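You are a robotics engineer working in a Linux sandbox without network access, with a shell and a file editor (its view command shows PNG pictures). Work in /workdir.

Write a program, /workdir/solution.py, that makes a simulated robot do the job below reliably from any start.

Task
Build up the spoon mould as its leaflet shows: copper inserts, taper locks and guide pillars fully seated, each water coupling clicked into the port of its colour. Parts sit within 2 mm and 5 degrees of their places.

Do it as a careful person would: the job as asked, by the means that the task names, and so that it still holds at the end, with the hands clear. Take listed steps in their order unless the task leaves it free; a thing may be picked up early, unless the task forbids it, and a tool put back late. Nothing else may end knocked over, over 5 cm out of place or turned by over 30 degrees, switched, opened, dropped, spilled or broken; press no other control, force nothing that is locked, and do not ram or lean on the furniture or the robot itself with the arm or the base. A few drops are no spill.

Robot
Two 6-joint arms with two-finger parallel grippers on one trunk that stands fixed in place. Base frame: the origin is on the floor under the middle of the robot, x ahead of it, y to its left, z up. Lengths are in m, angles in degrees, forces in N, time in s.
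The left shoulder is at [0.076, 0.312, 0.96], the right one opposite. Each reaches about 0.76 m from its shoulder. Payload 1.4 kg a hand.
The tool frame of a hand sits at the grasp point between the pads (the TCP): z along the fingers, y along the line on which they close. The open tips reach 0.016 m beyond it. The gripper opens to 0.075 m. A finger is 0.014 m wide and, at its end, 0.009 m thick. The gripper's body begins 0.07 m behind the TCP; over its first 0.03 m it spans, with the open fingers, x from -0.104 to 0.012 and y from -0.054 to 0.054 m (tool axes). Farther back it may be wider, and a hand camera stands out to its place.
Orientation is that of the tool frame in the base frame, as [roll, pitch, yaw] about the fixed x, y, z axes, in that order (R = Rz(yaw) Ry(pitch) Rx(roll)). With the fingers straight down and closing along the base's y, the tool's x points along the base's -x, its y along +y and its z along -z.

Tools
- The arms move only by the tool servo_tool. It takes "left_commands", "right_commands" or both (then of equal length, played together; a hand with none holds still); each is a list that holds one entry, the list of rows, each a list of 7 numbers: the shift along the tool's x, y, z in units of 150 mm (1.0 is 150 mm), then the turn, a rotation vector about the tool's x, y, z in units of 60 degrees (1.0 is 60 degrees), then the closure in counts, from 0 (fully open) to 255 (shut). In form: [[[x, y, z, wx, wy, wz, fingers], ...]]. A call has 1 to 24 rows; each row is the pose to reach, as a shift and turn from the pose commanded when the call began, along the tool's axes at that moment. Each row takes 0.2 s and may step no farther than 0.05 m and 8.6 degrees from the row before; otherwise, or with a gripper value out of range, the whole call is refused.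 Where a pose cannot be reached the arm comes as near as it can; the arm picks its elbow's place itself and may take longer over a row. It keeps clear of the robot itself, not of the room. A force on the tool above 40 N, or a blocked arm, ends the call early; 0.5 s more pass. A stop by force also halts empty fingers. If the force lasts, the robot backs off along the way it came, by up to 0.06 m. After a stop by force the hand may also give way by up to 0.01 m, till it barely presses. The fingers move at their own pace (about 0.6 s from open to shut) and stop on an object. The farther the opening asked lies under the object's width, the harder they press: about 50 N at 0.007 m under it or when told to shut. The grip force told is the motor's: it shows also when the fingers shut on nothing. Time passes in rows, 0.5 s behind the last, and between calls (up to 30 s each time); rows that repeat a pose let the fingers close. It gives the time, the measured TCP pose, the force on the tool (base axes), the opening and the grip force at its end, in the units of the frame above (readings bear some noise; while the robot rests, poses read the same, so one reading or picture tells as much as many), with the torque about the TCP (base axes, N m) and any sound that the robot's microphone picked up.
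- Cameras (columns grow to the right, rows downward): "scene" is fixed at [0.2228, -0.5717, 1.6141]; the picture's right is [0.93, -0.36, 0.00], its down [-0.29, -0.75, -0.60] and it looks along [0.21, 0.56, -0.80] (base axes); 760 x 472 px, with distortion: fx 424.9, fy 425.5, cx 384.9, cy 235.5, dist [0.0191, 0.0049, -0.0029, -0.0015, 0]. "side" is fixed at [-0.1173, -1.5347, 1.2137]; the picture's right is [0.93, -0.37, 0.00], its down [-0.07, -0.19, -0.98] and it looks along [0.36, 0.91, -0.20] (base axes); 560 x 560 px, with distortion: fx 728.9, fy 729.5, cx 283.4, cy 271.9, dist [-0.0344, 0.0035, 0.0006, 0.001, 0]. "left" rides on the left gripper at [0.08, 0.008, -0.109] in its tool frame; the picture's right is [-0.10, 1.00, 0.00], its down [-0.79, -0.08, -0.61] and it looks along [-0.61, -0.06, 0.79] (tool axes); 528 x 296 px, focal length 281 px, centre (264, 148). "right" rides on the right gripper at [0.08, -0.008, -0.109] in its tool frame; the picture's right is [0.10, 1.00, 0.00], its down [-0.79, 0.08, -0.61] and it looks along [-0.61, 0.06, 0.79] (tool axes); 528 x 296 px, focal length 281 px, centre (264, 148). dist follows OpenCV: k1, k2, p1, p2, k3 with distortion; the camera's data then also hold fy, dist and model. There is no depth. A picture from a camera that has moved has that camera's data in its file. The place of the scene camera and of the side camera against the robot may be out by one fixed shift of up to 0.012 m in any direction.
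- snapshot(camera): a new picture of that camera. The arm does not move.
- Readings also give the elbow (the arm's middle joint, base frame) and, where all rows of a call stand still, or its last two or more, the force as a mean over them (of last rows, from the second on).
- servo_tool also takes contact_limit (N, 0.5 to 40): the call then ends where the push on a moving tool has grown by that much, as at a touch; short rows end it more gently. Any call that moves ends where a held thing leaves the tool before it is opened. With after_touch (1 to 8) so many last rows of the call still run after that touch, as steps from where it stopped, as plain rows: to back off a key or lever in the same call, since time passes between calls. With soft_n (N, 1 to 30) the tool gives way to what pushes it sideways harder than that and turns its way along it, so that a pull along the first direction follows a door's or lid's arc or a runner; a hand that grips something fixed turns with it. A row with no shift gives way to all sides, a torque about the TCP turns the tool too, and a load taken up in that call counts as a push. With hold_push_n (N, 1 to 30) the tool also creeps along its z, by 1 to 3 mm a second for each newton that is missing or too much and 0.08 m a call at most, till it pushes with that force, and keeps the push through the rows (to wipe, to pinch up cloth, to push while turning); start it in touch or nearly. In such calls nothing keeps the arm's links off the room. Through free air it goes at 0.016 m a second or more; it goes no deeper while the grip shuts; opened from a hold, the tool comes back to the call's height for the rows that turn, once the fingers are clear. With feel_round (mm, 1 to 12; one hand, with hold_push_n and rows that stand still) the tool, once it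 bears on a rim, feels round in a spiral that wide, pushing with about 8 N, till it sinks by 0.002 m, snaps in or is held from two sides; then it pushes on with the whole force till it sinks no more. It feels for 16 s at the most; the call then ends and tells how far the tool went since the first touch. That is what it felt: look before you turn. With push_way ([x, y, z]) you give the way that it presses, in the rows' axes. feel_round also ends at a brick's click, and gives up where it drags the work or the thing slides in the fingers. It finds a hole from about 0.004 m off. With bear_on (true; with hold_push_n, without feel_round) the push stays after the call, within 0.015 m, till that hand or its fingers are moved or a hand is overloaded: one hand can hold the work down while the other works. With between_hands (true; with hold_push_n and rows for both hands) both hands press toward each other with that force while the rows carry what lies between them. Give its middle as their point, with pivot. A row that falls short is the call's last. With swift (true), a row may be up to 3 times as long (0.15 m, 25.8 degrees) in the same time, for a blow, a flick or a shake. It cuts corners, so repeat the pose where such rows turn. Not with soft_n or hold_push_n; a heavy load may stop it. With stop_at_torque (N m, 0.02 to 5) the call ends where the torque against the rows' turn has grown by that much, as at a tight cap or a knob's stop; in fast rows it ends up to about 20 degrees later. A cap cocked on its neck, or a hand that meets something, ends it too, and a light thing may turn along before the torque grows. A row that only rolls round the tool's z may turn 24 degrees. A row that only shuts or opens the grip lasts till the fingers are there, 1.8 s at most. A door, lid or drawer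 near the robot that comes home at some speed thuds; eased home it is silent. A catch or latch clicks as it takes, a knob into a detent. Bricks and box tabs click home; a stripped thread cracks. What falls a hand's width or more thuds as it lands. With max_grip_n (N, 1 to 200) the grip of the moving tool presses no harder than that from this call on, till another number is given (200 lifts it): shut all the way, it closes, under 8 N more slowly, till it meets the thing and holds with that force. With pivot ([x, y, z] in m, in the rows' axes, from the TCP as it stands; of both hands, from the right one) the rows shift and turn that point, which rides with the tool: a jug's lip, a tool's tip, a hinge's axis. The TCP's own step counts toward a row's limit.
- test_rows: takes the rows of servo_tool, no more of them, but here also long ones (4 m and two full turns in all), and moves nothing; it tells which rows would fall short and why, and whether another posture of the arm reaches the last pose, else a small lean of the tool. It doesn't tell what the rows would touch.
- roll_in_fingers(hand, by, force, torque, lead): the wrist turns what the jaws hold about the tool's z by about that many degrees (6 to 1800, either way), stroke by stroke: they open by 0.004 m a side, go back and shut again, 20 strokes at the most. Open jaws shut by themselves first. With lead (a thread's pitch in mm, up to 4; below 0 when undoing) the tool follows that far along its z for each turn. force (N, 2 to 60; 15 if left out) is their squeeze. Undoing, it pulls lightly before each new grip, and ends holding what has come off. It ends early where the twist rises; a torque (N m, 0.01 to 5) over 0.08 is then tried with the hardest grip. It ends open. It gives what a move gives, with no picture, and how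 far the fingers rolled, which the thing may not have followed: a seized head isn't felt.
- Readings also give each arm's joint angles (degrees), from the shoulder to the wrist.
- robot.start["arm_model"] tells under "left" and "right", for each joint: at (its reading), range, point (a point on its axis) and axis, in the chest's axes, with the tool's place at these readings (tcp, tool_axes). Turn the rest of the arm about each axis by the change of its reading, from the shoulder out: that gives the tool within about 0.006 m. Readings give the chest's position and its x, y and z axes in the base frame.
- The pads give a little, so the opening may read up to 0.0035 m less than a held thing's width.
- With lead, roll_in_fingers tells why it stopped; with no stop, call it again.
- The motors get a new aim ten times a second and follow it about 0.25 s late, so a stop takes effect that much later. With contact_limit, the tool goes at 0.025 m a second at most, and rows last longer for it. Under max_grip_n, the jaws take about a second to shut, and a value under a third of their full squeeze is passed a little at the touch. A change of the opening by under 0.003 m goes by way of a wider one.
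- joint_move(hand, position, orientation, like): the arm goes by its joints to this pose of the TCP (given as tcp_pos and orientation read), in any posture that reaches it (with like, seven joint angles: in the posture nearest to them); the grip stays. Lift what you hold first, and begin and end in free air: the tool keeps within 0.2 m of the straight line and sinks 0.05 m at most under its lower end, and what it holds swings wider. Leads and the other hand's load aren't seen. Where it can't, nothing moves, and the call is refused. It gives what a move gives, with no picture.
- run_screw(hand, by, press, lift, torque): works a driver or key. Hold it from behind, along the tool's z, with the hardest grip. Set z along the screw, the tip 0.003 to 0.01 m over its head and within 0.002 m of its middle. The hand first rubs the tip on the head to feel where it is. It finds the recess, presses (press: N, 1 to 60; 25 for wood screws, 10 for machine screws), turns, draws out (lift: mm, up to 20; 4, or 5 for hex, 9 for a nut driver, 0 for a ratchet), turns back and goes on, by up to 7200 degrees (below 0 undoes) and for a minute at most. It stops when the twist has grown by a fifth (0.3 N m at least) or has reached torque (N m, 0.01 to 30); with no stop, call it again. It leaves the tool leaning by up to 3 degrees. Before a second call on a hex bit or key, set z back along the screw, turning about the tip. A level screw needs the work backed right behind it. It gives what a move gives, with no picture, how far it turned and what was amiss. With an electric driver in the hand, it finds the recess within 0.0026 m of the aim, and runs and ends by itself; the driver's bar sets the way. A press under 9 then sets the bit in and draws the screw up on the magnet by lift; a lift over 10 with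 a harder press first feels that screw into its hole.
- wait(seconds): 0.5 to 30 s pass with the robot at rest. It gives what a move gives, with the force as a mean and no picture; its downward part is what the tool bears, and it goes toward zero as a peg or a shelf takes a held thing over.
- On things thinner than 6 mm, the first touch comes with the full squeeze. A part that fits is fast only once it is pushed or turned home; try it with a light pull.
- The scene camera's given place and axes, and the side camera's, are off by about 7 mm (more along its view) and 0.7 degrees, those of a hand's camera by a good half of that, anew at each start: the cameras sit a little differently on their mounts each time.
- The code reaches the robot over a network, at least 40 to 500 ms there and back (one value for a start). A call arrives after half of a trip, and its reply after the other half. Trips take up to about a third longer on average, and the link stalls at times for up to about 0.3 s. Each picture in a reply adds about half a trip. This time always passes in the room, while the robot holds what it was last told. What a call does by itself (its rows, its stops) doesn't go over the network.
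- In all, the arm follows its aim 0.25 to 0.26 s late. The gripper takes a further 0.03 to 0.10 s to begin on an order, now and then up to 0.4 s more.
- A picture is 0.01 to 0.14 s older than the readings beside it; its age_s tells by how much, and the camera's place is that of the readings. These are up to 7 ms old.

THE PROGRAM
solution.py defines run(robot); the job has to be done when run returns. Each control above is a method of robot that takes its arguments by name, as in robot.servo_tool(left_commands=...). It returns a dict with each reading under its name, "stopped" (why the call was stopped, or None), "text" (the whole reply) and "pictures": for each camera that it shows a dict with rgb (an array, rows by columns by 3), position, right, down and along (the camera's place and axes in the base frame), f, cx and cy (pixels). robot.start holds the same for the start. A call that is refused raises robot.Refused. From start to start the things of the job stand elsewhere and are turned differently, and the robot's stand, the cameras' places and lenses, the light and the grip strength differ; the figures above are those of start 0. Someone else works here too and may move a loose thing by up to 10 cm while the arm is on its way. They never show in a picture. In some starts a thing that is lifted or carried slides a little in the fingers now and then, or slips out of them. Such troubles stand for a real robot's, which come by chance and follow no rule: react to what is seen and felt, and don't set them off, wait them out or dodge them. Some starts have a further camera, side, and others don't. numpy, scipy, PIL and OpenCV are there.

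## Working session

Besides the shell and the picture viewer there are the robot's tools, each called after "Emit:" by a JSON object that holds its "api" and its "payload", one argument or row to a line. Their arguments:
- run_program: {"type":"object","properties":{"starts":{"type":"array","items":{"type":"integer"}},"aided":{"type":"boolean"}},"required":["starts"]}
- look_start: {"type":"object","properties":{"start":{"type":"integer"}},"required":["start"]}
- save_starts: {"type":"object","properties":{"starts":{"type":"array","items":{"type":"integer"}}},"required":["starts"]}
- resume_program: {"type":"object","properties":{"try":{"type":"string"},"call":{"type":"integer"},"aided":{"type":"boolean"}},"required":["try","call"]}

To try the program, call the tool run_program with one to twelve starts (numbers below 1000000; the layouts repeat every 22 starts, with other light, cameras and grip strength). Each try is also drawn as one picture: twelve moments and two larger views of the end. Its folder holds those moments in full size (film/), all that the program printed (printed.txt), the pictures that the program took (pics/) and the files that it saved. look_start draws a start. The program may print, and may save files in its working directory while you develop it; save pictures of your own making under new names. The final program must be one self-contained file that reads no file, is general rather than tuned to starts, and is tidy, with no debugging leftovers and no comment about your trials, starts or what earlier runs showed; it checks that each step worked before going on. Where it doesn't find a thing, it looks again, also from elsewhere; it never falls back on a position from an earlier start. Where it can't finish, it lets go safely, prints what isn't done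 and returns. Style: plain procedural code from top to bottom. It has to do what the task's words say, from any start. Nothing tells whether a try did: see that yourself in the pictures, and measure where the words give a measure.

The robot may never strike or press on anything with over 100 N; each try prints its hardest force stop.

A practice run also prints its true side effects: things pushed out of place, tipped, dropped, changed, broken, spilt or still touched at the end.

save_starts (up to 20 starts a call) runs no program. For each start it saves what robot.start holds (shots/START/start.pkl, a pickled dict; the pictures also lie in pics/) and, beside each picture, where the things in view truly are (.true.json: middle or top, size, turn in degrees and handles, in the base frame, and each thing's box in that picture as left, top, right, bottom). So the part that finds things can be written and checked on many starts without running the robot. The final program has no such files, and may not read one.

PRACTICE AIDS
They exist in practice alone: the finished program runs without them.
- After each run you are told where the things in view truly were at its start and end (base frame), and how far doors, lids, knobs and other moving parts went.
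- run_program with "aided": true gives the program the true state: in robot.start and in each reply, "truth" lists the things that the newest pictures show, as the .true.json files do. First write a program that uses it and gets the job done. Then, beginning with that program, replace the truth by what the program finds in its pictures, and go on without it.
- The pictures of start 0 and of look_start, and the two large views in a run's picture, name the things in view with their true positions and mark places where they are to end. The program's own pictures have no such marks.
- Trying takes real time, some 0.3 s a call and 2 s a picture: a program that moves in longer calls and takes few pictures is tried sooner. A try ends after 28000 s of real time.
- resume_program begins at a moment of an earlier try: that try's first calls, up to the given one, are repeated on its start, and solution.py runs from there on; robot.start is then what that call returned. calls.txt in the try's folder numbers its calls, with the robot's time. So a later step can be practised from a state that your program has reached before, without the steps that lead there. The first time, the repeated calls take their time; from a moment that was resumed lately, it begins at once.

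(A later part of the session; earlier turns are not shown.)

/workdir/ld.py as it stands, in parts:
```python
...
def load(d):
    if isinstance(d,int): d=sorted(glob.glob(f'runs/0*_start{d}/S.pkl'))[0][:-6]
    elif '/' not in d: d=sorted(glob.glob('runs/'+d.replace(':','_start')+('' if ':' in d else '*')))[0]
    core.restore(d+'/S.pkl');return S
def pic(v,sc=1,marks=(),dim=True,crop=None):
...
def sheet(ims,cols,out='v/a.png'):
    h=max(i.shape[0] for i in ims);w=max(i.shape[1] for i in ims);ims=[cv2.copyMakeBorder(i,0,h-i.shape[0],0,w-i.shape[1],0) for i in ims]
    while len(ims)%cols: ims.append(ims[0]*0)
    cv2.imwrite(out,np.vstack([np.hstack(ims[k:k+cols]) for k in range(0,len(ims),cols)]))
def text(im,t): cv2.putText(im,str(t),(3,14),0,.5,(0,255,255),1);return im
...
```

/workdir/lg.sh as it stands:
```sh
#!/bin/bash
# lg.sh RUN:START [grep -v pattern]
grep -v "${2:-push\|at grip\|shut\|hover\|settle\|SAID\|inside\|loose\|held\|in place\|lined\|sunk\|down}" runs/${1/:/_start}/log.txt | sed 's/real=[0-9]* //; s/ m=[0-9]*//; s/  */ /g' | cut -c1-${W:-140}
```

Emit:
{"api": "run_program", "payload": {
  "starts": [250,251,252,253,254,255,256,258]
}}

```text
start 250: the program ran to its end; ended at 1452 s after 602 calls; force stops 0; side effects: none; picture: runs/044_start250/film.png
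truly, at the start (base frame, m): cavity insert middle [0.418, 0.248, 0.752], turned 154.0 degrees; cavity insert middle [0.404, 0.039, 0.752], turned 170.0 degrees; cavity insert middle [0.534, -0.249, 0.752], turned 76.0 degrees; cavity insert middle [0.402, -0.035, 0.752], turned -142.0 degrees; guide pillar middle [0.429, -0.242, 0.778], turned 178.0 degrees; guide pillar middle [0.686, -0.037, 0.778], turned 109.0 degrees; guide pillar middle [0.592, -0.232, 0.778], turned 178.0 degrees; thick guide pillar middle [0.729, -0.226, 0.778], turned 141.0 degrees; taper lock middle [0.411, 0.097, 0.757], turned -84.0 degrees; taper lock middle [0.528, 0.239, 0.757], turned 102.0 degrees; blue water coupling middle [0.471, 0.314, 0.763], turned -137.0 degrees; red water coupling middle [0.412, 0.187, 0.763], turned 81.0 degrees; blue hose plug middle [0.396, -0.388, 0.747], turned 180.0 degrees; yellow hose plug middle [0.436, -0.388, 0.747], turned 180.0 degrees; blue hose plug middle [0.476, -0.388, 0.747], turned 180.0 degrees; yellow hose plug middle [0.516, -0.388, 0.747], turned 180.0 degrees
truly, at the end (base frame, m): cavity insert middle [0.606, 0.097, 0.779], turned 90.0 degrees; cavity insert middle [0.544, 0.097, 0.779], turned 90.0 degrees; cavity insert middle [0.544, 0.003, 0.779], turned -90.0 degrees; cavity insert middle [0.606, 0.003, 0.779], turned -90.0 degrees; guide pillar middle [0.641, 0.152, 0.792], turned 178.0 degrees; guide pillar middle [0.509, 0.152, 0.792], turned -68.0 degrees; guide pillar middle [0.641, -0.052, 0.792], turned -108.0 degrees; thick guide pillar middle [0.509, -0.052, 0.792], turned 96.0 degrees; taper lock middle [0.647, 0.05, 0.786], turned -145.0 degrees; taper lock middle [0.503, 0.05, 0.786], turned 11.0 degrees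; blue water coupling middle [0.551, 0.198, 0.783], turned -47.0 degrees; red water coupling middle [0.599, 0.198, 0.783], turned 81.0 degrees; blue hose plug middle [0.396, -0.388, 0.747], turned 180.0 degrees; yellow hose plug middle [0.436, -0.388, 0.747], turned 180.0 degrees; blue hose plug middle [0.476, -0.388, 0.747], turned 180.0 degrees; yellow hose plug middle [0.516, -0.388, 0.747], turned 180.0 degrees
the held thing left th
The mould is built up.
END [t=1452 real=2610 cpu=433 m=519 v=102]

start 251: the program ran to its end; ended at 1205 s after 524 calls; force stops 0; side effects: none; picture: runs/044_start251/film.png
truly, at the start (base frame, m): cavity insert middle [0.42, -0.181, 0.752], turned 2.0 degrees; cavity insert middle [0.369, 0.054, 0.752], turned 145.0 degrees; cavity insert middle [0.368, -0.047, 0.752], turned -98.0 degrees; cavity insert middle [0.33, -0.138, 0.752], turned -47.0 degrees; guide pillar middle [0.433, -0.262, 0.778], turned -129.0 degrees; guide pillar middle [0.503, -0.299, 0.778], turned -164.0 degrees; guide pillar middle [0.648, -0.135, 0.778], turned 128.0 degrees; thick guide pillar middle [0.675, -0.255, 0.778], turned 179.0 degrees; taper lock middle [0.407, 0.237, 0.757], turned 65.0 degrees; taper lock middle [0.391, 0.175, 0.757], turned 142.0 degrees; blue water coupling middle [0.462, 0.288, 0.763], turned 97.0 degrees; red water coupling middle [0.348, 0.284, 0.763], turned -64.0 degrees; blue hose plug middle [0.346, -0.438, 0.747], turned 180.0 degrees; yellow hose plug middle [0.386, -0.438, 0.747], turned 180.0 degrees; blue hose plug middle [0.426, -0.438, 0.747], turned 180.0 degrees; yellow hose plug middle [0.466, -0.438, 0.747], turned 180.0 degrees
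truly, at the end (base frame, m): cavity insert middle [0.494, -0.047, 0.779], turned -90.0 degrees; cavity insert middle [0.556, 0.047, 0.779], turned 90.0 degrees; cavity insert middle [0.556, -0.047, 0.779], turned -91.0 degrees; cavity insert middle [0.494, 0.047, 0.779], turned 89.0 degrees; guide pillar middle [0.591, 0.102, 0.792], turned -69.0 degrees; guide pillar middle [0.591, -0.102, 0.792], turned 151.0 degrees; guide pillar middle [0.459, 0.102, 0.792], turned 170.0 degrees; thick guide pillar middle [0.459, -0.102, 0.792], turned 119.0 degrees; taper lock middle [0.597, 0.0, 0.786], turned -25.0 degrees; taper lock middle [0.453, 0.0, 0.786], turned 97.0 degrees; blue water coupling middle [0.501, 0.148, 0.783], turned -24.0 degrees; red water coupling middle [0.549, 0.148, 0.783], turned 145.0 degrees; blue hose plug middle [0.346, -0.438, 0.747], turned 180.0 degrees; yellow hose plug middle [0.386, -0.438, 0.747], turned 180.0 degrees; blue hose plug middle [0.426, -0.438, 0.747], turned 180.0 degrees; yellow hose plug middle [0.466, -0.438, 0.747], turned 180.0 degrees
the held thing left th
The mould is built up.
END [t=1204 real=1828 cpu=203 m=483 v=88]

start 252: the program ran to its end; ended at 2103 s after 677 calls; force stops 0; side effects: mould pillar0 is still touched; picture: runs/044_start252/film.png
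truly, at the start (base frame, m): cavity insert middle [0.451, 0.003, 0.752], turned -102.0 degrees; cavity insert middle [0.373, 0.277, 0.752], turned 55.0 degrees; cavity insert middle [0.526, -0.262, 0.752], turned 60.0 degrees; cavity insert middle [0.418, -0.124, 0.752], turned 62.0 degrees; guide pillar middle [0.723, -0.197, 0.778], turned 50.0 degrees; guide pillar middle [0.704, -0.153, 0.778], turned 96.0 degrees; guide pillar middle [0.459, -0.259, 0.778], turned -76.0 degrees; thick guide pillar middle [0.689, -0.097, 0.778], turned 20.0 degrees; taper lock middle [0.523, 0.341, 0.757], turned 114.0 degrees; taper lock middle [0.436, 0.207, 0.757], turned -14.0 degrees; blue water coupling middle [0.689, 0.047, 0.763], turned -138.0 degrees; red water coupling middle [0.487, 0.283, 0.763], turned 139.0 degrees; blue hose plug middle [0.396, -0.388, 0.747], turned 180.0 degrees; yellow hose plug middle [0.436, -0.388, 0.747], turned 180.0 degrees; blue hose plug middle [0.476, -0.388, 0.747], turned 180.0 degrees; yellow hose plug middle [0.516, -0.388, 0.747], turned 180.0 degrees
truly, at the end (base frame, m): cavity insert middle [0.606, 0.003, 0.779], turned -90.0 degrees; cavity insert middle [0.544, 0.097, 0.779], turned 90.0 degrees; cavity insert middle [0.544, 0.003, 0.779], turned -90.0 degrees; cavity insert middle [0.606, 0.097, 0.779], turned 90.0 degrees; guide pillar middle [0.387, -0.077, 0.753], turned -14.0 degrees; guide pillar middle [0.641, -0.052, 0.792], turned 79.0 degrees; guide pillar middle [0.641, 0.152, 0.792], turned -73.0 degrees; thick guide pillar middle [0.689, -0.097, 0.778], turned 20.0 degrees; taper lock middle [0.503, 0.05, 0.786], turned 69.0 degrees; taper lock middle [0.647, 0.05, 0.786], turned -14.0 degrees; blue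 water coupling middle [0.551, 0.198, 0.783], turned 166.0 degrees; red water coupling middle [0.599, 0.198, 0.783], turned 139.0 degrees; blue hose plug middle [0.396, -0.388, 0.747], turned 180.0 degrees; yellow hose plug middle [0.436, -0.388, 0.747], turned 180.0 degrees; blue hose plug middle [0.476, -0.388, 0.747], turned 180.0 degrees; yellow hose plug middle [0.516, -0.388, 0.747], turned 180.0 degrees
the held thing left th
dev limit
END [t=2102 real=4009 cpu=1102 m=576 v=143]

start 253: the program ran to its end; ended at 1014 s after 526 calls; force stops 0; side effects: none; picture: runs/044_start253/film.png
truly, at the start (base frame, m): cavity insert middle [0.337, 0.157, 0.752], turned -165.0 degrees; cavity insert middle [0.363, 0.009, 0.752], turned -167.0 degrees; cavity insert middle [0.377, -0.299, 0.752], turned 37.0 degrees; cavity insert middle [0.345, -0.098, 0.752], turned -70.0 degrees; guide pillar middle [0.4, -0.116, 0.778], turned -94.0 degrees; guide pillar middle [0.604, -0.192, 0.778], turned -156.0 degrees; guide pillar middle [0.693, -0.244, 0.778], turned -180.0 degrees; thick guide pillar middle [0.514, -0.157, 0.778], turned 24.0 degrees; taper lock middle [0.684, 0.268, 0.757], turned -88.0 degrees; taper lock middle [0.454, 0.278, 0.757], turned -6.0 degrees; blue water coupling middle [0.556, 0.185, 0.75], turned -68.0 degrees; red water coupling middle [0.406, 0.238, 0.763], turned 60.0 degrees; blue hose plug middle [0.346, -0.438, 0.747], turned 180.0 degrees; yellow hose plug middle [0.386, -0.438, 0.747], turned 180.0 degrees; blue hose plug middle [0.426, -0.438, 0.747], turned 180.0 degrees; yellow hose plug middle [0.466, -0.438, 0.747], turned 180.0 degrees
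truly, at the end (base frame, m): cavity insert middle [0.494, 0.047, 0.779], turned 90.0 degrees; cavity insert middle [0.556, 0.047, 0.779], turned 90.0 degrees; cavity insert middle [0.556, -0.047, 0.779], turned -90.0 degrees; cavity insert middle [0.494, -0.047, 0.779], turned -90.0 degrees; guide pillar middle [0.591, 0.102, 0.792], turned -5.0 degrees; guide pillar middle [0.591, -0.102, 0.792], turned -137.0 degrees; guide pillar middle [0.459, 0.102, 0.792], turned -105.0 degrees; thick guide pillar middle [0.459, -0.102, 0.792], turned 9.0 degrees; taper lock middle [0.453, 0.0, 0.786], turned -88.0 degrees; taper lock middle [0.597, 0.0, 0.786], turned 68.0 degrees; blue water coupling middle [0.501, 0.148, 0.784], turned 169.0 degrees; red water coupling middle [0.549, 0.148, 0.783], turned -16.0 degrees; blue hose plug middle [0.346, -0.438, 0.747], turned 180.0 degrees; yellow hose plug middle [0.386, -0.438, 0.747], turned 180.0 degrees; blue hose plug middle [0.426, -0.438, 0.747], turned 180.0 degrees; yellow hose plug middle [0.466, -0.438, 0.747], turned 180.0 degrees

The mould is built up.
END [t=1014 real=1703 cpu=221 m=483 v=88]

start 254: the program ran to its end; ended at 938 s after 483 calls; force stops 0; side effects: none; picture: runs/044_start254/film.png
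truly, at the start (base frame, m): cavity insert middle [0.38, 0.238, 0.752], turned -58.0 degrees; cavity insert middle [0.373, 0.042, 0.752], turned 171.0 degrees; cavity insert middle [0.385, -0.092, 0.752], turned 147.0 degrees; cavity insert middle [0.491, -0.297, 0.752], turned -134.0 degrees; guide pillar middle [0.607, -0.115, 0.778], turned 41.0 degrees; guide pillar middle [0.391, -0.218, 0.778], turned 114.0 degrees; guide pillar middle [0.633, 0.004, 0.778], turned 168.0 degrees; thick guide pillar middle [0.336, -0.234, 0.778], turned -46.0 degrees; taper lock middle [0.368, 0.153, 0.757], turned -101.0 degrees; taper lock middle [0.423, 0.315, 0.757], turned 118.0 degrees; blue water coupling middle [0.639, 0.32, 0.763], turned -89.0 degrees; red water coupling middle [0.502, 0.237, 0.763], turned -32.0 degrees; blue hose plug middle [0.346, -0.388, 0.747], turned 180.0 degrees; yellow hose plug middle [0.386, -0.388, 0.747], turned 180.0 degrees; blue hose plug middle [0.426, -0.388, 0.747], turned 180.0 degrees; yellow hose plug middle [0.466, -0.388, 0.747], turned 180.0 degrees
truly, at the end (base frame, m): cavity insert middle [0.556, 0.097, 0.779], turned 90.0 degrees; cavity insert middle [0.556, 0.003, 0.779], turned -90.0 degrees; cavity insert middle [0.494, 0.097, 0.779], turned 90.0 degrees; cavity insert middle [0.494, 0.003, 0.779], turned -90.0 degrees; guide pillar middle [0.591, -0.052, 0.792], turned 42.0 degrees; guide pillar middle [0.591, 0.152, 0.792], turned 113.0 degrees; guide pillar middle [0.459, 0.152, 0.792], turned 106.0 degrees; thick guide pillar middle [0.459, -0.052, 0.792], turned 135.0 degrees; taper lock middle [0.597, 0.05, 0.786], turned -130.0 degrees; taper lock middle [0.453, 0.05, 0.786], turned 43.0 degrees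; blue water coupling middle [0.501, 0.198, 0.783], turned 167.0 degrees; red water coupling middle [0.549, 0.198, 0.783], turned -32.0 degrees; blue hose plug middle [0.346, -0.388, 0.747], turned 180.0 degrees; yellow hose plug middle [0.386, -0.388, 0.747], turned 180.0 degrees; blue hose plug middle [0.426, -0.388, 0.747], turned 180.0 degrees; yellow hose plug middle [0.466, -0.388, 0.747], turned 180.0 degrees

The mould is built up.
END [t=938 real=1671 cpu=299 m=507 v=82]

start 255: the program ran to its end; ended at 972 s after 519 calls; force stops 0; side effects: none; picture: runs/044_start255/film.png
truly, at the start (base frame, m): cavity insert middle [0.362, 0.093, 0.752], turned -7.0 degrees; cavity insert middle [0.368, 0.237, 0.752], turned 136.0 degrees; cavity insert middle [0.396, -0.127, 0.752], turned 151.0 degrees; cavity insert middle [0.354, -0.237, 0.752], turned -139.0 degrees; guide pillar middle [0.648, -0.061, 0.778], turned -48.0 degrees; guide pillar middle [0.545, -0.236, 0.778], turned 63.0 degrees; guide pillar middle [0.324, -0.163, 0.778], turned -108.0 degrees; thick guide pillar middle [0.451, -0.275, 0.778], turned -72.0 degrees; taper lock middle [0.641, 0.037, 0.757], turned 145.0 degrees; taper lock middle [0.455, 0.255, 0.757], turned -72.0 degrees; blue water coupling middle [0.65, 0.218, 0.75], turned -73.0 degrees; red water coupling middle [0.378, 0.327, 0.763], turned 156.0 degrees; blue hose plug middle [0.346, -0.388, 0.747], turned 180.0 degrees; yellow hose plug middle [0.386, -0.388, 0.747], turned 180.0 degrees; blue hose plug middle [0.426, -0.388, 0.747], turned 180.0 degrees; yellow hose plug middle [0.466, -0.388, 0.747], turned 180.0 degrees
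truly, at the end (base frame, m): cavity insert middle [0.494, 0.003, 0.779], turned -90.0 degrees; cavity insert middle [0.556, 0.097, 0.779], turned 90.0 degrees; cavity insert middle [0.494, 0.097, 0.779], turned 90.0 degrees; cavity insert middle [0.556, 0.003, 0.779], turned -90.0 degrees; guide pillar middle [0.459, 0.152, 0.792], turned -106.0 degrees; guide pillar middle [0.591, -0.052, 0.792], turned 66.0 degrees; guide pillar middle [0.591, 0.152, 0.792], turned -5.0 degrees; thick guide pillar middle [0.459, -0.052, 0.792], turned 32.0 degrees; taper lock middle [0.453, 0.05, 0.786], turned -151.0 degrees; taper lock middle [0.597, 0.05, 0.786], turned -132.0 degrees; blue water coupling middle [0.501, 0.199, 0.783], turned -96.0 degrees; red water coupling middle [0.549, 0.198, 0.783], turned -84.0 degrees; blue hose plug middle [0.346, -0.388, 0.747], turned 180.0 degrees; yellow hose plug middle [0.386, -0.388, 0.747], turned 180.0 degrees; blue hose plug middle [0.426, -0.388, 0.747], turned 180.0 degrees; yellow hose plug middle [0.466, -0.388, 0.747], turned 180.0 degrees
the fingers did not cl
The mould is built up.
END [t=972 real=1675 cpu=218 m=487 v=91]

start 256: the program ran to its end; ended at 1383 s after 569 calls; force stops 0; side effects: none; picture: runs/044_start256/film.png
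truly, at the start (base frame, m): cavity insert middle [0.568, 0.278, 0.752], turned -146.0 degrees; cavity insert middle [0.487, 0.055, 0.752], turned -10.0 degrees; cavity insert middle [0.488, 0.155, 0.752], turned -143.0 degrees; cavity insert middle [0.513, -0.16, 0.752], turned -39.0 degrees; guide pillar middle [0.428, -0.109, 0.778], turned 82.0 degrees; guide pillar middle [0.615, -0.273, 0.778], turned 161.0 degrees; guide pillar middle [0.509, -0.295, 0.778], turned 13.0 degrees; thick guide pillar middle [0.805, -0.292, 0.778], turned 132.0 degrees; taper lock middle [0.438, -0.006, 0.757], turned 22.0 degrees; taper lock middle [0.692, 0.193, 0.757], turned -118.0 degrees; blue water coupling middle [0.477, 0.273, 0.763], turned 40.0 degrees; red water coupling middle [0.476, -0.067, 0.763], turned 1.0 degrees; blue hose plug middle [0.446, -0.438, 0.747], turned 180.0 degrees; yellow hose plug middle [0.486, -0.438, 0.747], turned 180.0 degrees; blue hose plug middle [0.526, -0.438, 0.747], turned 180.0 degrees; yellow hose plug middle [0.566, -0.438, 0.747], turned 180.0 degrees
truly, at the end (base frame, m): cavity insert middle [0.594, 0.047, 0.779], turned 90.0 degrees; cavity insert middle [0.656, 0.047, 0.779], turned 90.0 degrees; cavity insert middle [0.594, -0.047, 0.779], turned -90.0 degrees; cavity insert middle [0.656, -0.047, 0.779], turned -90.0 degrees; guide pillar middle [0.691, 0.102, 0.792], turned 96.0 degrees; guide pillar middle [0.559, 0.102, 0.792], turned -109.0 degrees; guide pillar middle [0.691, -0.102, 0.792], turned -1.0 degrees; thick guide pillar middle [0.559, -0.102, 0.792], turned 102.0 degrees; taper lock middle [0.553, 0.0, 0.786], turned 41.0 degrees; taper lock middle [0.697, 0.0, 0.786], turned -83.0 degrees;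 blue water coupling middle [0.601, 0.148, 0.783], turned 44.0 degrees; red water coupling middle [0.649, 0.148, 0.783], turned 3.0 degrees; blue hose plug middle [0.446, -0.438, 0.747], turned 180.0 degrees; yellow hose plug middle [0.486, -0.438, 0.747], turned 180.0 degrees; blue hose plug middle [0.526, -0.438, 0.747], turned 180.0 degrees; yellow hose plug middle [0.566, -0.438, 0.747], turned 180.0 degrees
the held thing left th / the held thing left th
Not done: pillar
END [t=1383 real=2796 cpu=836 m=542 v=111]

start 258: the program ran to its end; ended at 1291 s after 559 calls; force stops 0; side effects: none; picture: runs/044_start258/film.png
truly, at the start (base frame, m): cavity insert middle [0.383, 0.242, 0.752], turned -90.0 degrees; cavity insert middle [0.332, 0.368, 0.752], turned 77.0 degrees; cavity insert middle [0.369, -0.115, 0.752], turned 81.0 degrees; cavity insert middle [0.375, -0.21, 0.752], turned 87.0 degrees; guide pillar middle [0.485, -0.23, 0.778], turned 169.0 degrees; guide pillar middle [0.663, -0.236, 0.778], turned 148.0 degrees; guide pillar middle [0.567, -0.189, 0.778], turned -91.0 degrees; thick guide pillar middle [0.575, -0.057, 0.778], turned 38.0 degrees; taper lock middle [0.431, 0.341, 0.757], turned -6.0 degrees; taper lock middle [0.347, 0.02, 0.757], turned 165.0 degrees; blue water coupling middle [0.506, 0.279, 0.763], turned 134.0 degrees; red water coupling middle [0.629, 0.186, 0.763], turned -84.0 degrees; blue hose plug middle [0.346, -0.338, 0.747], turned 180.0 degrees; yellow hose plug middle [0.386, -0.338, 0.747], turned 180.0 degrees; blue hose plug middle [0.426, -0.338, 0.747], turned 180.0 degrees; yellow hose plug middle [0.466, -0.338, 0.747], turned 180.0 degrees
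truly, at the end (base frame, m): cavity insert middle [0.556, 0.053, 0.779], turned -90.0 degrees; cavity insert middle [0.556, 0.147, 0.779], turned 90.0 degrees; cavity insert middle [0.494, 0.147, 0.779], turned 90.0 degrees; cavity insert middle [0.494, 0.053, 0.779], turned -90.0 degrees; guide pillar middle [0.591, 0.202, 0.792], turned 139.0 degrees; guide pillar middle [0.459, 0.202, 0.792], turned 171.0 degrees; guide pillar middle [0.591, -0.002, 0.792], turned -17.0 degrees; thick guide pillar middle [0.459, -0.002, 0.792], turned 38.0 degrees; taper lock middle [0.597, 0.1, 0.786], turned -80.0 degrees; taper lock middle [0.453, 0.1, 0.786], turned -135.0 degrees; blue water coupling middle [0.501, 0.248, 0.783], turned 133.0 degrees; red water coupling middle [0.549, 0.249, 0.783], turned -173.0 degrees; blue hose plug middle [0.346, -0.338, 0.747], turned 180.0 degrees; yellow hose plug middle [0.386, -0.338, 0.747], turned 180.0 degrees; blue hose plug middle [0.426, -0.338, 0.747], turned 180.0 degrees; yellow hose plug middle [0.466, -0.338, 0.747], turned 180.0 degrees

The mould is built up.
END [t=1291 real=2348 cpu=543 m=528 v=106]
```

```bash
cd /workdir; W=170 ./lg.sh 044:252 | awk '/MOVE pillar/{f=1} f' | head -90
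```

```text
MOVE pillar [-115. -308.1] -> [ 66. 102.] left 0.9 (0, (0, 55.0, 45, 0), [0, 0], 0.0, 0.9) [t=624 cpu=106 v=56]
MOVE pillar [ 128.4 -202.8] -> [ 66. -102.] right 0.7 (0, (0, 45.0, 45, 0), [0, 0], 0.0, 0.6) [t=675 cpu=113 v=60]
MOVE pillar [ 147.5 -246.4] -> [-66. 102.] right 0.8 (0, (0, 50.0, 45, 0), [0, 0], 0.0, 0.8) [t=730 cpu=118 v=64]
 stock pillar fallen=True merit 0.55 views 1 colour 0.67 at [ 188.6 -301.7 -27.1] lean 103 [0.55, 0.49]
 stock pillar fallen=True merit 0.51 views 1 colour 0.57 at [ 53.4 -337.6 47.9] lean 97 [0.51, 0.0]
 examine pillar merit 0.52 views 3 colour 0.86 at [ 190.1 -302.2 -28.7] lean 101 [0.52, 0.44]
 examine pillar merit 0.12 views 3 colour 0.43 at [ 53.3 -337.3 50.7] lean 95 [0.12, 0.11]
 stock pillar fallen=True merit 0.49 views 4 colour 0.90 at [ 193.6 -299.9 -29.4] lean 95 [0.49, 0.38]
 stock pillar fallen=True merit 0.47 views 6 colour 0.93 at [ 195. -298.2 -30.9] lean 95 [0.47, 0.33]
 stock pillar fallen=True merit 0.46 views 7 colour 0.94 at [ 195. -298.1 -30.9] lean 95 [0.46, 0.34]
 stock pillar fallen=True merit 0.46 views 7 colour 0.94 at [ 195. -298.1 -30.9] lean 95 [0.46, 0.34]
 claim pillar merit 0.52 at [ 190.1 -302.2 -28.7] lean 101 [0.52, 0.44]
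MOVE pillar [ 167.6 -272.4] -> [ 130.7 -257.1] right 24.8 ('rake', 80, 0.0, 45.0, -90.0, 16.5) [t=1005 cpu=373 v=79]
 raked [-42.7 7.1 -13.7] [-37. 15.3 0. ] [14.4, 1.0, -4.3]
 stock pillar fallen=True merit 0.62 views 1 colour 0.73 at [ 185. -298.8 -30.7] lean 95 [0.62, 0.39]
 examine pillar merit 0.54 views 3 colour 0.86 at [ 186.2 -298.9 -28.2] lean 94 [0.54, 0.43]
 stock pillar fallen=True merit 0.46 views 2 colour 0.84 at [ 183.8 -207.2 28.8] lean 27 [0.46, 0.4]
 stock pillar fallen=True merit 0.43 views 4 colour 0.90 at [ 186.2 -298.7 -28.2] lean 94 [0.43, 0.4]
 examine pillar merit 0.31 views 4 colour 0.77 at [ 184.7 -206.5 29.1] lean 29 [0.31, 0.3]
 stock pillar fallen=True merit 0.51 views 5 colour 0.91 at [ 186.8 -299.7 -27.8] lean 97 [0.51, 0.41]
 stock pillar fallen=True merit 0.48 views 6 colour 0.93 at [ 186.6 -298.9 -28.5] lean 95 [0.48, 0.35]
 claim pillar merit 0.54 at [ 186.2 -298.9 -28.2] lean 94 [0.54, 0.43]
MOVE pillar [ 168.6 -265.3] -> [ 128.6 -265.3] right 32.9 ('rake', 80, 0.0, 45.0, -90.0, 24.2) [t=1266 cpu=525 v=94]
 raked [-46.9 -4.4 -14. ] [-40. 0. 0.] [12.4, 0.2, -4.1]
 stock pillar fallen=True merit 0.65 views 1 colour 0.73 at [ 172.3 -298.8 -29.2] lean 96 [0.65, 0.46]
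 examine pillar merit 0.60 views 3 colour 0.87 at [ 176.5 -298.3 -31.2] lean 93 [0.6, 0.44]
 stock pillar fallen=True merit 0.50 views 4 colour 0.90 at [ 175.3 -299.6 -27.2] lean 95 [0.5, 0.43]
 claim pillar merit 0.60 at [ 176.5 -298.3 -31.2] lean 93 [0.6, 0.44]
MOVE pillar [ 159.7 -264.3] -> [ 175. -301.3] right 33.0 ('rake', 15, 0.0, 45.0, -90.0, 30.5) [t=1394 cpu=590 v=103]
 raked [ 15.5 -35. 2.4] [ 15.3 -37. 0. ] [-14.7, -2.1, 2.8]
 stock pillar fallen=True merit 0.48 views 2 colour 0.80 at [ 177.9 -302.6 -26.8] lean 95 [0.48, 0.41]
 stock pillar fallen=True merit 0.45 views 1 colour 0.57 at [ 92.8 -213.3 -4.3] lean 94 [0.45, 0.0]
 stock pillar fallen=True merit 0.41 views 1 colour 0.57 at [ 105.5 -211.2 -28.4] lean 96 [0.41, 0.0]
 examine pillar merit 0.47 views 4 colour 0.89 at [ 176.3 -302.1 -24.3] lean 99 [0.47, 0.44]
 examine pillar merit 0.16 views 4 colour 0.70 at [ 93.2 -213.3 -4.4] lean 94 [0.16, 0.07]
 stock pillar fallen=True merit 0.46 views 7 colour 0.93 at [ 177.4 -302. -27.6] lean 94 [0.46, 0.39]
 stock pillar fallen=True merit 0.48 views 8 colour 0.94 at [ 177.1 -301.7 -28.5] lean 96 [0.48, 0.43]
 stock pillar fallen=True merit 0.54 views 2 colour 0.46 at [ -39.9 -148. -13.4] lean 98 [0.54, 0.0]
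 stock pillar fallen=True merit 0.48 views 8 colour 0.95 at [ 177.1 -301.7 -28.5] lean 96 [0.48, 0.43]
 examine pillar merit 0.30 views 4 colour 0.40 at [ -40.1 -147.6 -13.7] lean 97 [0.3, 0.0]
 stock pillar fallen=True merit 0.53 views 8 colour 0.95 at [ 179.6 -303.2 -30.5] lean 94 [0.53, 0.45]
 stock pillar fallen=True merit 0.51 views 8 colour 0.95 at [ 180.2 -302.6 -31.3] lean 92 [0.51, 0.41]
 stock pillar fallen=True merit 0.43 views 2 colour 0.62 at [ 65.8 -88.1 60.2] lean 48 [0.43, 0.3]
 examine pillar merit 0.23 views 4 colour 0.64 at [ 65.9 -87.8 60. ] lean 48 [0.23, 0.06]
 stock pillar fallen=True merit 0.53 views 8 colour 0.95 at [ 179.6 -303.2 -30.5] lean 94 [0.53, 0.45]
 stock pillar fallen=True merit 0.51 views 8 colour 0.95 at [ 180.2 -302.6 -31.3] lean 92 [0.51, 0.41]
 stock pillar fallen=True merit 0.53 views 8 colour 0.96 at [ 179.6 -303.2 -30.5] lean 94 [0.53, 0.45]
 stock pillar fallen=True merit 0.49 views 8 colour 0.96 at [ 178.9 -301.7 -30.5] lean 93 [0.49, 0.43]
 claim pillar merit 0.47 at [ 176.3 -302.1 -24.3] lean 99 [0.47, 0.44]
MOVE pillar [ 159. -268.8] -> [ 122. -253.5] right 28.5 ('rake', 15, 0.0, 52.5, -90.0, 22.3) [t=1839 cpu=925 v=128]
 raked [-34.9 10.7 1.1] [-37. 15.3 0. ] [12.3, 0.2, -3.7]
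 stock pillar fallen=True merit 0.65 views 1 colour 0.73 at [ 164.7 -301.8 -30.3] lean 95 [0.65, 0.49]
 examine pillar merit 0.67 views 2 colour 0.84 at [ 161.7 -301.1 -25.4] lean 96 [0.67, 0.54]
 claim pillar merit 0.67 at [ 161.7 -301.1 -25.4] lean 96 [0.67, 0.54]
MOVE pillar [ 144.9 -267.3] -> [-199.8 -176.6] right 27.3 (1, (0, 140.0, 9, 0), [24, 0], 21.2, 5.1) [t=1937 cpu=964 v=135]
dev limit
END [t=2102 cpu=1102 v=143]
```

```bash
cd /workdir; W=170 ./lg.sh 044:256 | cut -c1-150 | head -120
```

```text
leaflet (array([ 4. , 0.1, -0. ]), 138) mould [0.6 0. 0.8] [9, 8] [t=109 cpu=42 v=17]
 stock insert fallen=False merit 0.86 views 8 colour 0.94 at [-137.6 54.8 -27.8] lean 0 [0.86, 0.65]
 claim insert merit 0.86 at [-137.6 54.8 -27.8] lean 0 [0.86, 0.65]
 stock insert fallen=False merit 0.84 views 5 colour 0.87 at [-136.8 155.4 -27.5] lean 0 [0.84, 0.63]
 claim insert merit 0.84 at [-136.8 155.4 -27.5] lean 0 [0.84, 0.63]
 stock insert fallen=False merit 0.84 views 4 colour 0.89 at [-56.6 276.9 -28.2] lean 0 [0.84, 0.66]
 claim insert merit 0.84 at [-56.6 276.9 -28.2] lean 0 [0.84, 0.66]
 stock insert fallen=False merit 0.84 views 6 colour 0.89 at [-111.2 -159.2 -27.8] lean 0 [0.84, 0.59]
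 claim insert merit 0.84 at [-111.2 -159.2 -27.8] lean 0 [0.84, 0.59]
 stock lock fallen=False merit 0.80 views 8 colour 0.68 at [ 67.4 192.6 -22.8] lean 0 [0.8]
 claim lock merit 0.80 at [ 67.4 192.6 -22.8] lean 0 [0.8]
 stock lock fallen=False merit 0.79 views 7 colour 0.84 at [-186.4 -6.2 -22.4] lean 0 [0.79]
 claim lock merit 0.79 at [-186.4 -6.2 -22.4] lean 0 [0.79]
 stock red fallen=False merit 0.70 views 6 colour 0.92 at [-148.4 -66.4 -16.2] lean 0 [0.7]
 claim red merit 0.70 at [-148.4 -66.4 -16.2] lean 0 [0.7]
 stock blue fallen=False merit 0.66 views 4 colour 0.56 at [-147.1 271.5 -17.2] lean 0 [0.66]
 claim blue merit 0.66 at [-147.1 271.5 -17.2] lean 0 [0.66]
 stock pillar fallen=False merit 0.82 views 6 colour 0.82 at [-197. -108.5 -2. ] lean 0 [0.82, 0.48]
 claim pillar merit 0.82 at [-197. -108.5 -2. ] lean 0 [0.82, 0.48]
 stock pillar fallen=False merit 0.75 views 8 colour 0.95 at [ -9.2 -272.1 -1.8] lean 0 [0.75, 0.49]
 claim pillar merit 0.75 at [ -9.2 -272.1 -1.8] lean 0 [0.75, 0.49]
 stock pillar fallen=False merit 0.65 views 2 colour 0.67 at [-115.2 -294.6 -2.1] lean 0 [0.65, 0.44]
 claim pillar merit 0.65 at [-115.2 -294.6 -2.1] lean 0 [0.65, 0.44]
 stock thick fallen=False merit 0.63 views 7 colour 0.68 at [ 179.5 -290.5 -1.5] lean 0 [0.63, 0.48]
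 claim thick merit 0.63 at [ 179.5 -290.5 -1.5] lean 0 [0.63, 0.48]
MOVE insert [-136.8 155.4] -> [-190. 140.] left 6.0 (1, (90, 5.0, 24.3, 0), [0, 0], 0.0, 6.0) [t=109 cpu=74 v=17]
 stock insert fallen=False merit 0.91 views 2 colour 0.80 at [-124.3 164.2 -28.2] lean 0 [0.91, 0.61]
 claim insert merit 0.91 at [-124.3 164.2 -28.2] lean 0 [0.91, 0.61]
MOVE insert [-137.6 54.8] -> [-190. 70.] left 6.0 (1, (0, 15.0, 13, 0), [0, 0], 0.0, 6.0) [t=174 cpu=85 v=20]
MOVE insert [-188.9 69.7] -> [31. 47.] left 2.0 (0, (-90, 50.0, 24.3, 0), [0, 0], 0.0, 2.0) [t=209 cpu=90 v=23]
MOVE insert [-111.2 -159.2] -> [ 31. -47.] right 3.4 (0, (90, 50.0, 24.3, 0), [0, 0], 1.4, 2.0) [t=253 cpu=94 v=27]
MOVE insert [-56.6 276.9] -> [-31. 47.] left 5.6 (0, (180, 55.0, 24.3, 0), [0, 0], 0.8, 4.8) [t=295 cpu=98 v=31]
MOVE insert [-124.3 164.2] -> [-31. -47.] left 3.0 (0, (90, 50.0, 24.3, 0), [0, 0], 0.0, 2.0) [t=354 cpu=102 v=35]
MOVE lock [-186.4 -6.2] -> [72. 0.] left 10.5 (0, (0, 57.5, 33, 2.5), [0, 0], 6.3, 4.2) [t=392 cpu=115 v=39]
 stock lock fallen=False merit 0.85 views 2 colour 0.80 at [-193. -6.8 -22.5] lean 0 [0.85]
 claim lock merit 0.85 at [-193. -6.8 -22.5] lean 0 [0.85]
MOVE lock [ 67.4 192.6] -> [72. 0.] left 10.8 (0, (0, 57.5, 33, 2.5), [0, 0], 6.4, 4.4) [t=435 cpu=128 v=42]
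MOVE lock [-193. -6.8] -> [-72. 0.] left 2.0 (0, (0, 30.0, 18.5, 0), [0, 0], 0.0, 1.0) [t=487 cpu=133 v=46]
MOVE red [-148.4 -66.4] -> [ 24. 147.8] left 2.7 (0, (0, 40.0, 29, 0), [0, 0], 2.0, 0.7) [t=525 cpu=136 v=50]
MOVE blue [-147.1 271.5] -> [-24. 147.8] left 2.2 (0, (0, 25.0, 23.5, 0), [0, 0], 0.0, 2.2) [t=573 cpu=139 v=53]
MOVE pillar [-197. -108.5] -> [ 66. 102.] left 0.8 (0, (0, 50.0, 45, 0), [0, 0], 0.0, 0.8) [t=615 cpu=143 v=57]
MOVE pillar [-115.2 -294.6] -> [ 66. -102.] right 0.8 (0, (0, 50.0, 45, 0), [0, 0], 0.0, 0.8) [t=663 cpu=149 v=61]
MOVE pillar [ -9.2 -272.1] -> [-66. 102.] right 0.7 (0, (0, 45.0, 45, 0), [0, 0], 0.0, 0.7) [t=709 cpu=154 v=65]
MOVE thick [ 179.5 -290.5] -> [ -66. -102.] right 17.2 (0, (0, 75.0, 70, 0), [0, 0], 15.8, 1.4) [t=762 cpu=186 v=70]
 stock pillar fallen=True merit 0.55 views 1 colour 0.73 at [87.5 3.3 28.7] lean 107 [0.55, 0.33]
 stock pillar fallen=True merit 0.45 views 1 colour 0.67 at [115. -57. 23.2] lean 81 [0.45, 0.31]
 stock pillar fallen=True merit 0.44 views 1 colour 0.44 at [112.3 -75.7 21.1] lean 106 [0.44, 0.22]
 examine pillar merit 0.34 views 3 colour 0.87 at [88. 2.3 28.3] lean 107 [0.34, 0.26]
 examine pillar merit 0.28 views 3 colour 0.88 at [115. -56.9 23. ] lean 80 [0.28, 0.19]
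 stock pillar fallen=True merit 0.53 views 3 colour 0.53 at [102.2 29.5 -30. ] lean 93 [0.53, 0.0]
 examine pillar merit 0.47 views 3 colour 0.48 at [103.3 28.2 -30.9] lean 90 [0.47, 0.28]
 stock pillar fallen=True merit 0.52 views 2 colour 0.55 at [101. 60.3 -29.3] lean 95 [0.52, 0.3]
 examine pillar merit 0.37 views 4 colour 0.44 at [101.1 60.4 -28.9] lean 103 [0.37, 0.18]
 stock pillar fallen=True merit 0.42 views 6 colour 0.64 at [ 5.7 165.4 11.4] lean 89 [0.42, 0.34]
 stock pillar fallen=True merit 0.42 views 6 colour 0.64 at [ 5.7 165.4 11.4] lean 89 [0.42, 0.34]
 stock pillar fallen=True merit 0.43 views 3 colour 0.86 at [238.3 190. -31.6] lean 87 [0.43, 0.33]
 stock pillar fallen=True merit 0.43 views 8 colour 0.55 at [105.1 109. -30.8] lean 93 [0.43, 0.24]
 examine pillar merit 0.37 views 4 colour 0.89 at [244.4 190.1 -32.3] lean 89 [0.37, 0.35]
 claim pillar merit 0.47 at [103.3 28.2 -30.9] lean 90 [0.47, 0.28]
Not done: pillar
END [t=1383 cpu=836 v=111]
```

```bash
cd /workdir; W=190 ./lg.sh 044:252 zzz | awk '/MOVE pillar .* 147.5/{f=1} f' | head -12; echo ....; W=190 ./lg.sh 044:252 zzz | tail -16; echo; W=190 ./lg.sh 044:256 zzz | awk '/MOVE thick/{f=1} f' | grep -v "stock\|examine" | head -70; cat ld.py
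```

```text
MOVE pillar [ 147.5 -246.4] -> [-66. 102.] right 0.8 (0, (0, 50.0, 45, 0), [0, 0], 0.0, 0.8) [t=730 cpu=118 v=64]
 loose 0.59 0.63 81 0.83 [1.3 2.6 1.2] [False]
 lined [ 1.8 -3.5 4.8] [-0.4 -0.4 0.1 -0.2 -0.1 0. ] [ 1. 1. 1. -1. 1. 1.]
 lined [-1. -2.1 -2.7] [-0.2 0.1 0.3 0. -0.1 0.1] [ 1. 1. 1. -1. 1. 1.]
 lined [0.8 1.1 2.7] [ 0. -0.4 0.5 -0.6 -0.1 0.1] [ 1. 1. 1. -1. 1. 1.]
 lined [0.3 1. 0.8] [ 0. -0.1 0. -0.1 -0.2 -0.1] [ 1. 1. 1. -1. 1. 1.]
 sunk [-0.5 0.9 -0.1] [ 0.1 -0.1 0.3 -0.2 -0.1 0. ]
 at grip [-0.5 0.1 -0.4]
 shut 0.015
 SAID 756.4 stopped in row 10 (right hand): the held thing left the tool; the commanded pose is now the measured one
Trying again: the right arm was stopped: stopped in row 10 (right hand): the held thing left the tool; the commanded pose is now the measured one
 stock pillar fallen=True merit 0.55 views 1 colour 0.67 at [ 188.6 -301.7 -27.1] lean 103 [0.55, 0.49]
....
 shut 0.0153
 hover [ 7. 1.9 13.6] True [-0.1 -0.3 -0.2 -1.8 -1.2 0.3]
 held 0.47 22 [-0. -0.1 -0. 0.2 0.7 0.1] 0.38 48 [ 0.5 11.6 0.3 -3.1 -2.3 13.5]
 held 0.53 105 [-0. 2.1 -0. 0.5 -0.1 2.6] 0.87 112 [-0.7 0.6 -0.5 -4.8 -0.8 10.8]
 in place 0.85 328 rise -0.1 lean 1.0 [0.1 0.4] [True, True, True, True]
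 in place 0.86 385 rise 0.0 lean 1.0 [ 0.1 -0.1] [True, True, True, True]
 in place 0.88 302 rise -0.2 lean 0.9 [0.1 0.1] [True, True, True, True]
 in place 0.89 368 rise 0.1 lean 0.7 [0.1 0. ] [True, True, True, True]
 in place 0.95 187 rise -0.0 lean 0.1 [-0.2 0. ] [True, True, True, True]
 in place 0.93 200 rise 0.4 lean 0.1 [0.1 0.1] [True, True, True, True]
 in place 0.87 239 rise -0.5 lean 0.2 [-0. -0.1] [True, True, True, True]
 in place 0.79 150 rise -0.2 lean 0.1 [ 0.1 -0.1] [True, True, True, True]
 in place 0.81 193 rise 0.3 lean 0.1 [ 0.1 -0.1] [True, True, True, True]
 in place 0.75 309 rise 0.1 lean 0.1 [0.1 0.2] [True, True, True, True]
dev limit
END [t=2102 cpu=1102 v=143]

MOVE thick [ 179.5 -290.5] -> [ -66. -102.] right 17.2 (0, (0, 75.0, 70, 0), [0, 0], 15.8, 1.4) [t=762 cpu=186 v=70]
 loose 0.78 0.81 41 1.0 [ 2.3 2.1 -1.4] [False]
 lined [ 0.4 -3.7 5.1] [-0.3 -0.7 0.8 -0.5 -0.1 -0.1] [ 1. 1. -1. -1. 1. 1.]
 lined [ 0.9 -0.1 0.5] [-0. 0.4 -0.8 0.2 -0.1 0. ] [ 1. 1. -1. -1. 1. 1.]
 sunk [-0. -0.5 -2.9] [-0. 0.7 -1. 0.5 -0. 0. ]
 at grip [ 0.4 -0.5 -2.1]
 shut 0.0189
 hover [ 4.4 4.2 17.1] False [ 0. 0. 0. -0.9 0. -0.2]
 held 0.66 77 [ 0.2 -0.1 -0.6 1.5 -0.7 1.1] 0.6 81 [ 0. -7.6 -0. -0.7 0.2 3.7]
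 settle [1.3, 1.3, 0.3] down [-0.7 -0.5 -1.1] lean 0.9 depth 26
 push 2 [ 1.4 -1.3 -1.8] [1.7, 1.4, 1.1]
 push 3 [-0.1 -1.8 -1.6] [-2.9, -1.3, 4.3]
 held 0.73 49 [ 0.1 -0. -0.3 0.2 0.4 0.2] 0.75 51 [ 0.2 -0.4 -0.8 0.1 0.7 0.5]
 inside [ 0.4 -1.6 -27.6] False
 in place 0.71 82 rise 0.2 lean 0.1 [ 0. -0.] [True]
 in place 0.74 384 rise 0.0 lean 1.2 [ 0.1 -0.2] [True, True, True, True]
 in place 0.76 376 rise -0.1 lean 1.6 [ 0.1 -0. ] [True, True, True, True]
 in place 0.81 368 rise 0.4 lean 1.0 [ 0.1 -0.3] [True, True, True, True]
 in place 0.83 310 rise 0.3 lean 1.5 [ 0.6 -0.2] [True, True, True, True]
 in place 0.76 200 rise -0.4 lean 0.0 [0.1 0.2] [True, True, True, True]
 in place 0.89 208 rise 0.2 lean 0.0 [0.2 0. ] [True, True, True, True]
 in place 0.6 218 rise -1.0 lean 0.1 [ 0. -0.1] [True, True, True, True]
 in place 0.71 197 rise -0.7 lean 0.1 [ 0. -0.] [True, True, True, True]
 in place 0.6 308 rise 0.0 lean 0.1 [-0. -0.] [True, True, True, True]
 in place 0.58 75 rise -0.1 lean 0.1 [0. 0.1] [True]
 in place 0.54 149 rise 0.1 lean 0.4 [-0.5 0.1] [True, False]
 in place 0.7 213 rise 0.1 lean 0.3 [0.1 0.3] [True, True, True, True]
 in place 0.76 240 rise 0.3 lean 0.1 [ 0.1 -0. ] [True, True, True, True]
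 in place 0.75 165 rise 0.1 lean 0.1 [ 0.1 -0. ] [True, True, True, True]
 in place 0.38 76 rise -1.1 lean 0.2 [ 0.1 -0.3] [False]
 in place 0.57 150 rise -0.3 lean 0.1 [ 0. -0.2] [False, True]
 claim pillar merit 0.47 at [103.3 28.2 -30.9] lean 90 [0.47, 0.28]
 in place 0.9 357 rise -0.0 lean 0.8 [ 0. -0.1] [True, True, True, True]
 in place 0.85 383 rise -0.2 lean 1.2 [-0.1 0. ] [True, True, True, True]
 in place 0.91 297 rise -0.1 lean 0.4 [ 0.3 -0.2] [True, True, True, True]
 in place 0.9 358 rise 0.1 lean 0.4 [ 0.2 -0.1] [True, True, True, True]
 in place 0.92 184 rise 0.3 lean 0.1 [0.1 0.2] [True, True, True, True]
 in place 0.92 196 rise 0.3 lean 0.1 [ 0.2 -0. ] [True, True, True, True]
 in place 0.86 186 rise -0.4 lean 0.1 [-0.1 0. ] [True, True, True, True]
 in place 0.81 155 rise -0.4 lean 0.2 [ 0. -0.1] [True, True, True, True]
 in place 0.79 308 rise 0.3 lean 0.1 [0.1 0.1] [True, True, True, True]
 in place 0.81 152 rise 0.2 lean 0.0 [ 0.1 -0. ] [True, True, True, True]
 in place 0.9 264 rise 0.1 lean 0.0 [-0. -0.] [True, True, True, True]
Not done: pillar
END [t=1383 cpu=836 v=111]
from core import *
import core
import pickle,glob,json,sys,time
np.set_printoptions(precision=2,suppress=True,linewidth=190)
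def load(d):
    if isinstance(d,int): d=sorted(glob.glob(f'runs/0*_start{d}/S.pkl'))[0][:-6]
    elif '/' not in d: d=sorted(glob.glob('runs/'+d.replace(':','_start')+('' if ':' in d else '*')))[0]
    core.restore(d+'/S.pkl');return S
def pic(v,sc=1,marks=(),dim=True,crop=None):
    im=v.rgb.copy()
    if dim: im[v.free==0]=im[v.free==0]*[.6,.4,.6]
    if crop is not None:
        c,w,h=crop;o=np.round(np.array(c)-np.array([w,h])/2/sc)
        im=cv2.warpAffine(im,np.array([[sc,0,-o[0]*sc+sc/2-.5],[0,sc,-o[1]*sc+sc/2-.5]]),(w,h),flags=cv2.INTER_CUBIC)
    else: im=cv2.resize(im,None,fx=sc,fy=sc,interpolation=cv2.INTER_CUBIC);o=0
    for U,col in marks:
        for u in U:
            if np.abs(u).max()<3000: cv2.circle(im,tuple(np.round(((u-o+.5)*sc-.5)*16).astype(int).tolist()),12,col,-1,cv2.LINE_AA,4)
    return np.ascontiguousarray((im[::-1,::-1] if getattr(v,'arm',None) else im)[:,:,::-1])
def sheet(ims,cols,out='v/a.png'):
    h=max(i.shape[0] for i in ims);w=max(i.shape[1] for i in ims);ims=[cv2.copyMakeBorder(i,0,h-i.shape[0],0,w-i.shape[1],0) for i in ims]
    while len(ims)%cols: ims.append(ims[0]*0)
    cv2.imwrite(out,np.vstack([np.hstack(ims[k:k+cols]) for k in range(0,len(ims),cols)]))
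def text(im,t): cv2.putText(im,str(t),(3,14),0,.5,(0,255,255),1);return im
HAVE=[0,1,2,3,5,7,10,11,14,15,18]
def old(n):
    s=pickle.load(open(sorted(glob.glob(f'runs/0*_start{n}/S.pkl'))[0],'rb'))
    S.base=s['first_base'];S.places=new_places();S.log=[];S.arms=s['arms'];S.views=s['views'][1:];S.parts=[]
    for v in S.views: v.image=cv2.GaussianBlur(np.sqrt(v.rgb.astype(np.float32)*255),(0,0),.6);v.ridges=edge_field(v.image,.8,1.3)
    return true_parts(n)
def rd(d): return sorted(glob.glob('runs/'+d.replace(':','_start')))[0]
def resurvey(d,quiet=False):
    core.restore(rd(d)+'/S0.pkl',False)
    S.views=S.views[:15];S.log=[];S.places=new_places();S.caution=.03
    S.parts=[Record(kind=p.kind,shape=SHAPES[p.kind],pose=None,in_hand=None,width=0.,fallen=False,seated=False,takes=0,last_spot=None,searches=0,doubts=0,confirmed=False) for p in S.places]
    S.leaflet=frame(rot_y(LEAFLET_LEAN),(0.125,-0.04,TABLE))
    for a in S.arms:
        q=a.q;a.__dict__.update(vars(new_arm(a.name,a.side)));calibrate(a);a.q=rest_joints(a);own=[];m=False
        for v in [v for v in S.views if v.arm is a]:
            revive(v);v.free[3:-3,3:-3]=1;own.append(v);m=m or measure_mount(a,own);learn_from(v,(8,) if len(a.sights)<2 else (0,8))
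        for v in own:
            if not v.placed: learn_from(v,(0,3))
        a.table=table_colour(own)
        for v in own: label(v)
    S.leaflet=find_leaflet(S.views);S.field=distance_field(fixtures())
    if not quiet: print(d,' '.join(f'{l[1][0]}{l[2]}:{l[3]:.2f}' for l in S.log if l[0]=='sight'),S.log[-1][1:])
    return S.views
SURV={0:'018:110',1:'017:1',2:'017:2',3:'018:113',4:'019:114',5:'018:115',6:'019:116',7:'018:117',8:'018:118',9:'017:9',10:'018:120',11:'019:121',12:'019:122',13:'018:123',14:'018:124',15:'020:15',16:'020:16',17:'020:17',18:'020:18',19:'020:19',20:'020:20',21:'020:21'}
FALL={(7,'blue'):(104,60,-.025),(7,'pillar'):(178,94,-.030),(11,'blue'):(21,90,-.0305),(13,'blue'):(17,90,-.0305)}
def world(n):
    core.restore(f'v/surv{n}.pkl',False);S.views=[];S.log=[];S.places=new_places();S.failures=[]
    B=S.base
    if n==11: S.base=inverse(frame(None,[.525,0,.78]))
    T=true_parts(n);S.base=B;S.parts=[]
    for place in S.places:
        p=next(p for p in T if p.kind==place.kind);T=[o for o in T if o is not p];S.parts.append(p);p.failed=[];p.width=0
        if p.tilt:
            c=apply(p.pose,[0,0,.011 if p.kind=='blue' else .01]);b=FALL[n,p.kind]
            R=rot_z(b[0])@rot_y(b[1]);p.pose=frame(R,np.r_[c[:2],b[2]]-R[:,2]*p.shape.height/2)
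    for a in S.arms: a.q=rest_joints(a);a.held=None;a.fix=np.eye(4)
    S.field=distance_field(fixtures())
def at_view(run,i):
    S=load(run);S.field=distance_field(fixtures());st=pickle.loads(S.views[i].state)
    for p,(P,seated,ih) in zip(S.parts,st): p.pose,p.seated,p.in_hand=P,seated,None
    for pl in S.places:
        if pl.part is not None and not pl.part.seated: pl.part=None
    for p in S.parts:
        if p.seated: min(S.places,key=lambda pl:length(pl.mouth[:2]*MM-p.pose[:2,3])).part=p
    for a in S.arms: a.fix=np.eye(4);a.q=rest_joints(a);a.held=None
    S.failures=[]
    return S
```

```bash
cd /workdir; cat > t100.py <<'E'
from ld import *
S=load('044:256');print(len(S.views))
ims=[]
for i in range(73,82):
    v=S.views[i];ims.append(text(pic(v,1,[(getattr(v,'marks',[]),(0,255,0))],False),f'{i} {v.arm.name} {bool(v.placed)} {v.sighted[3]:.2f} {v.sighted[4]}'))
sheet(ims,3)
E
python t100.py
```

```text
111
```

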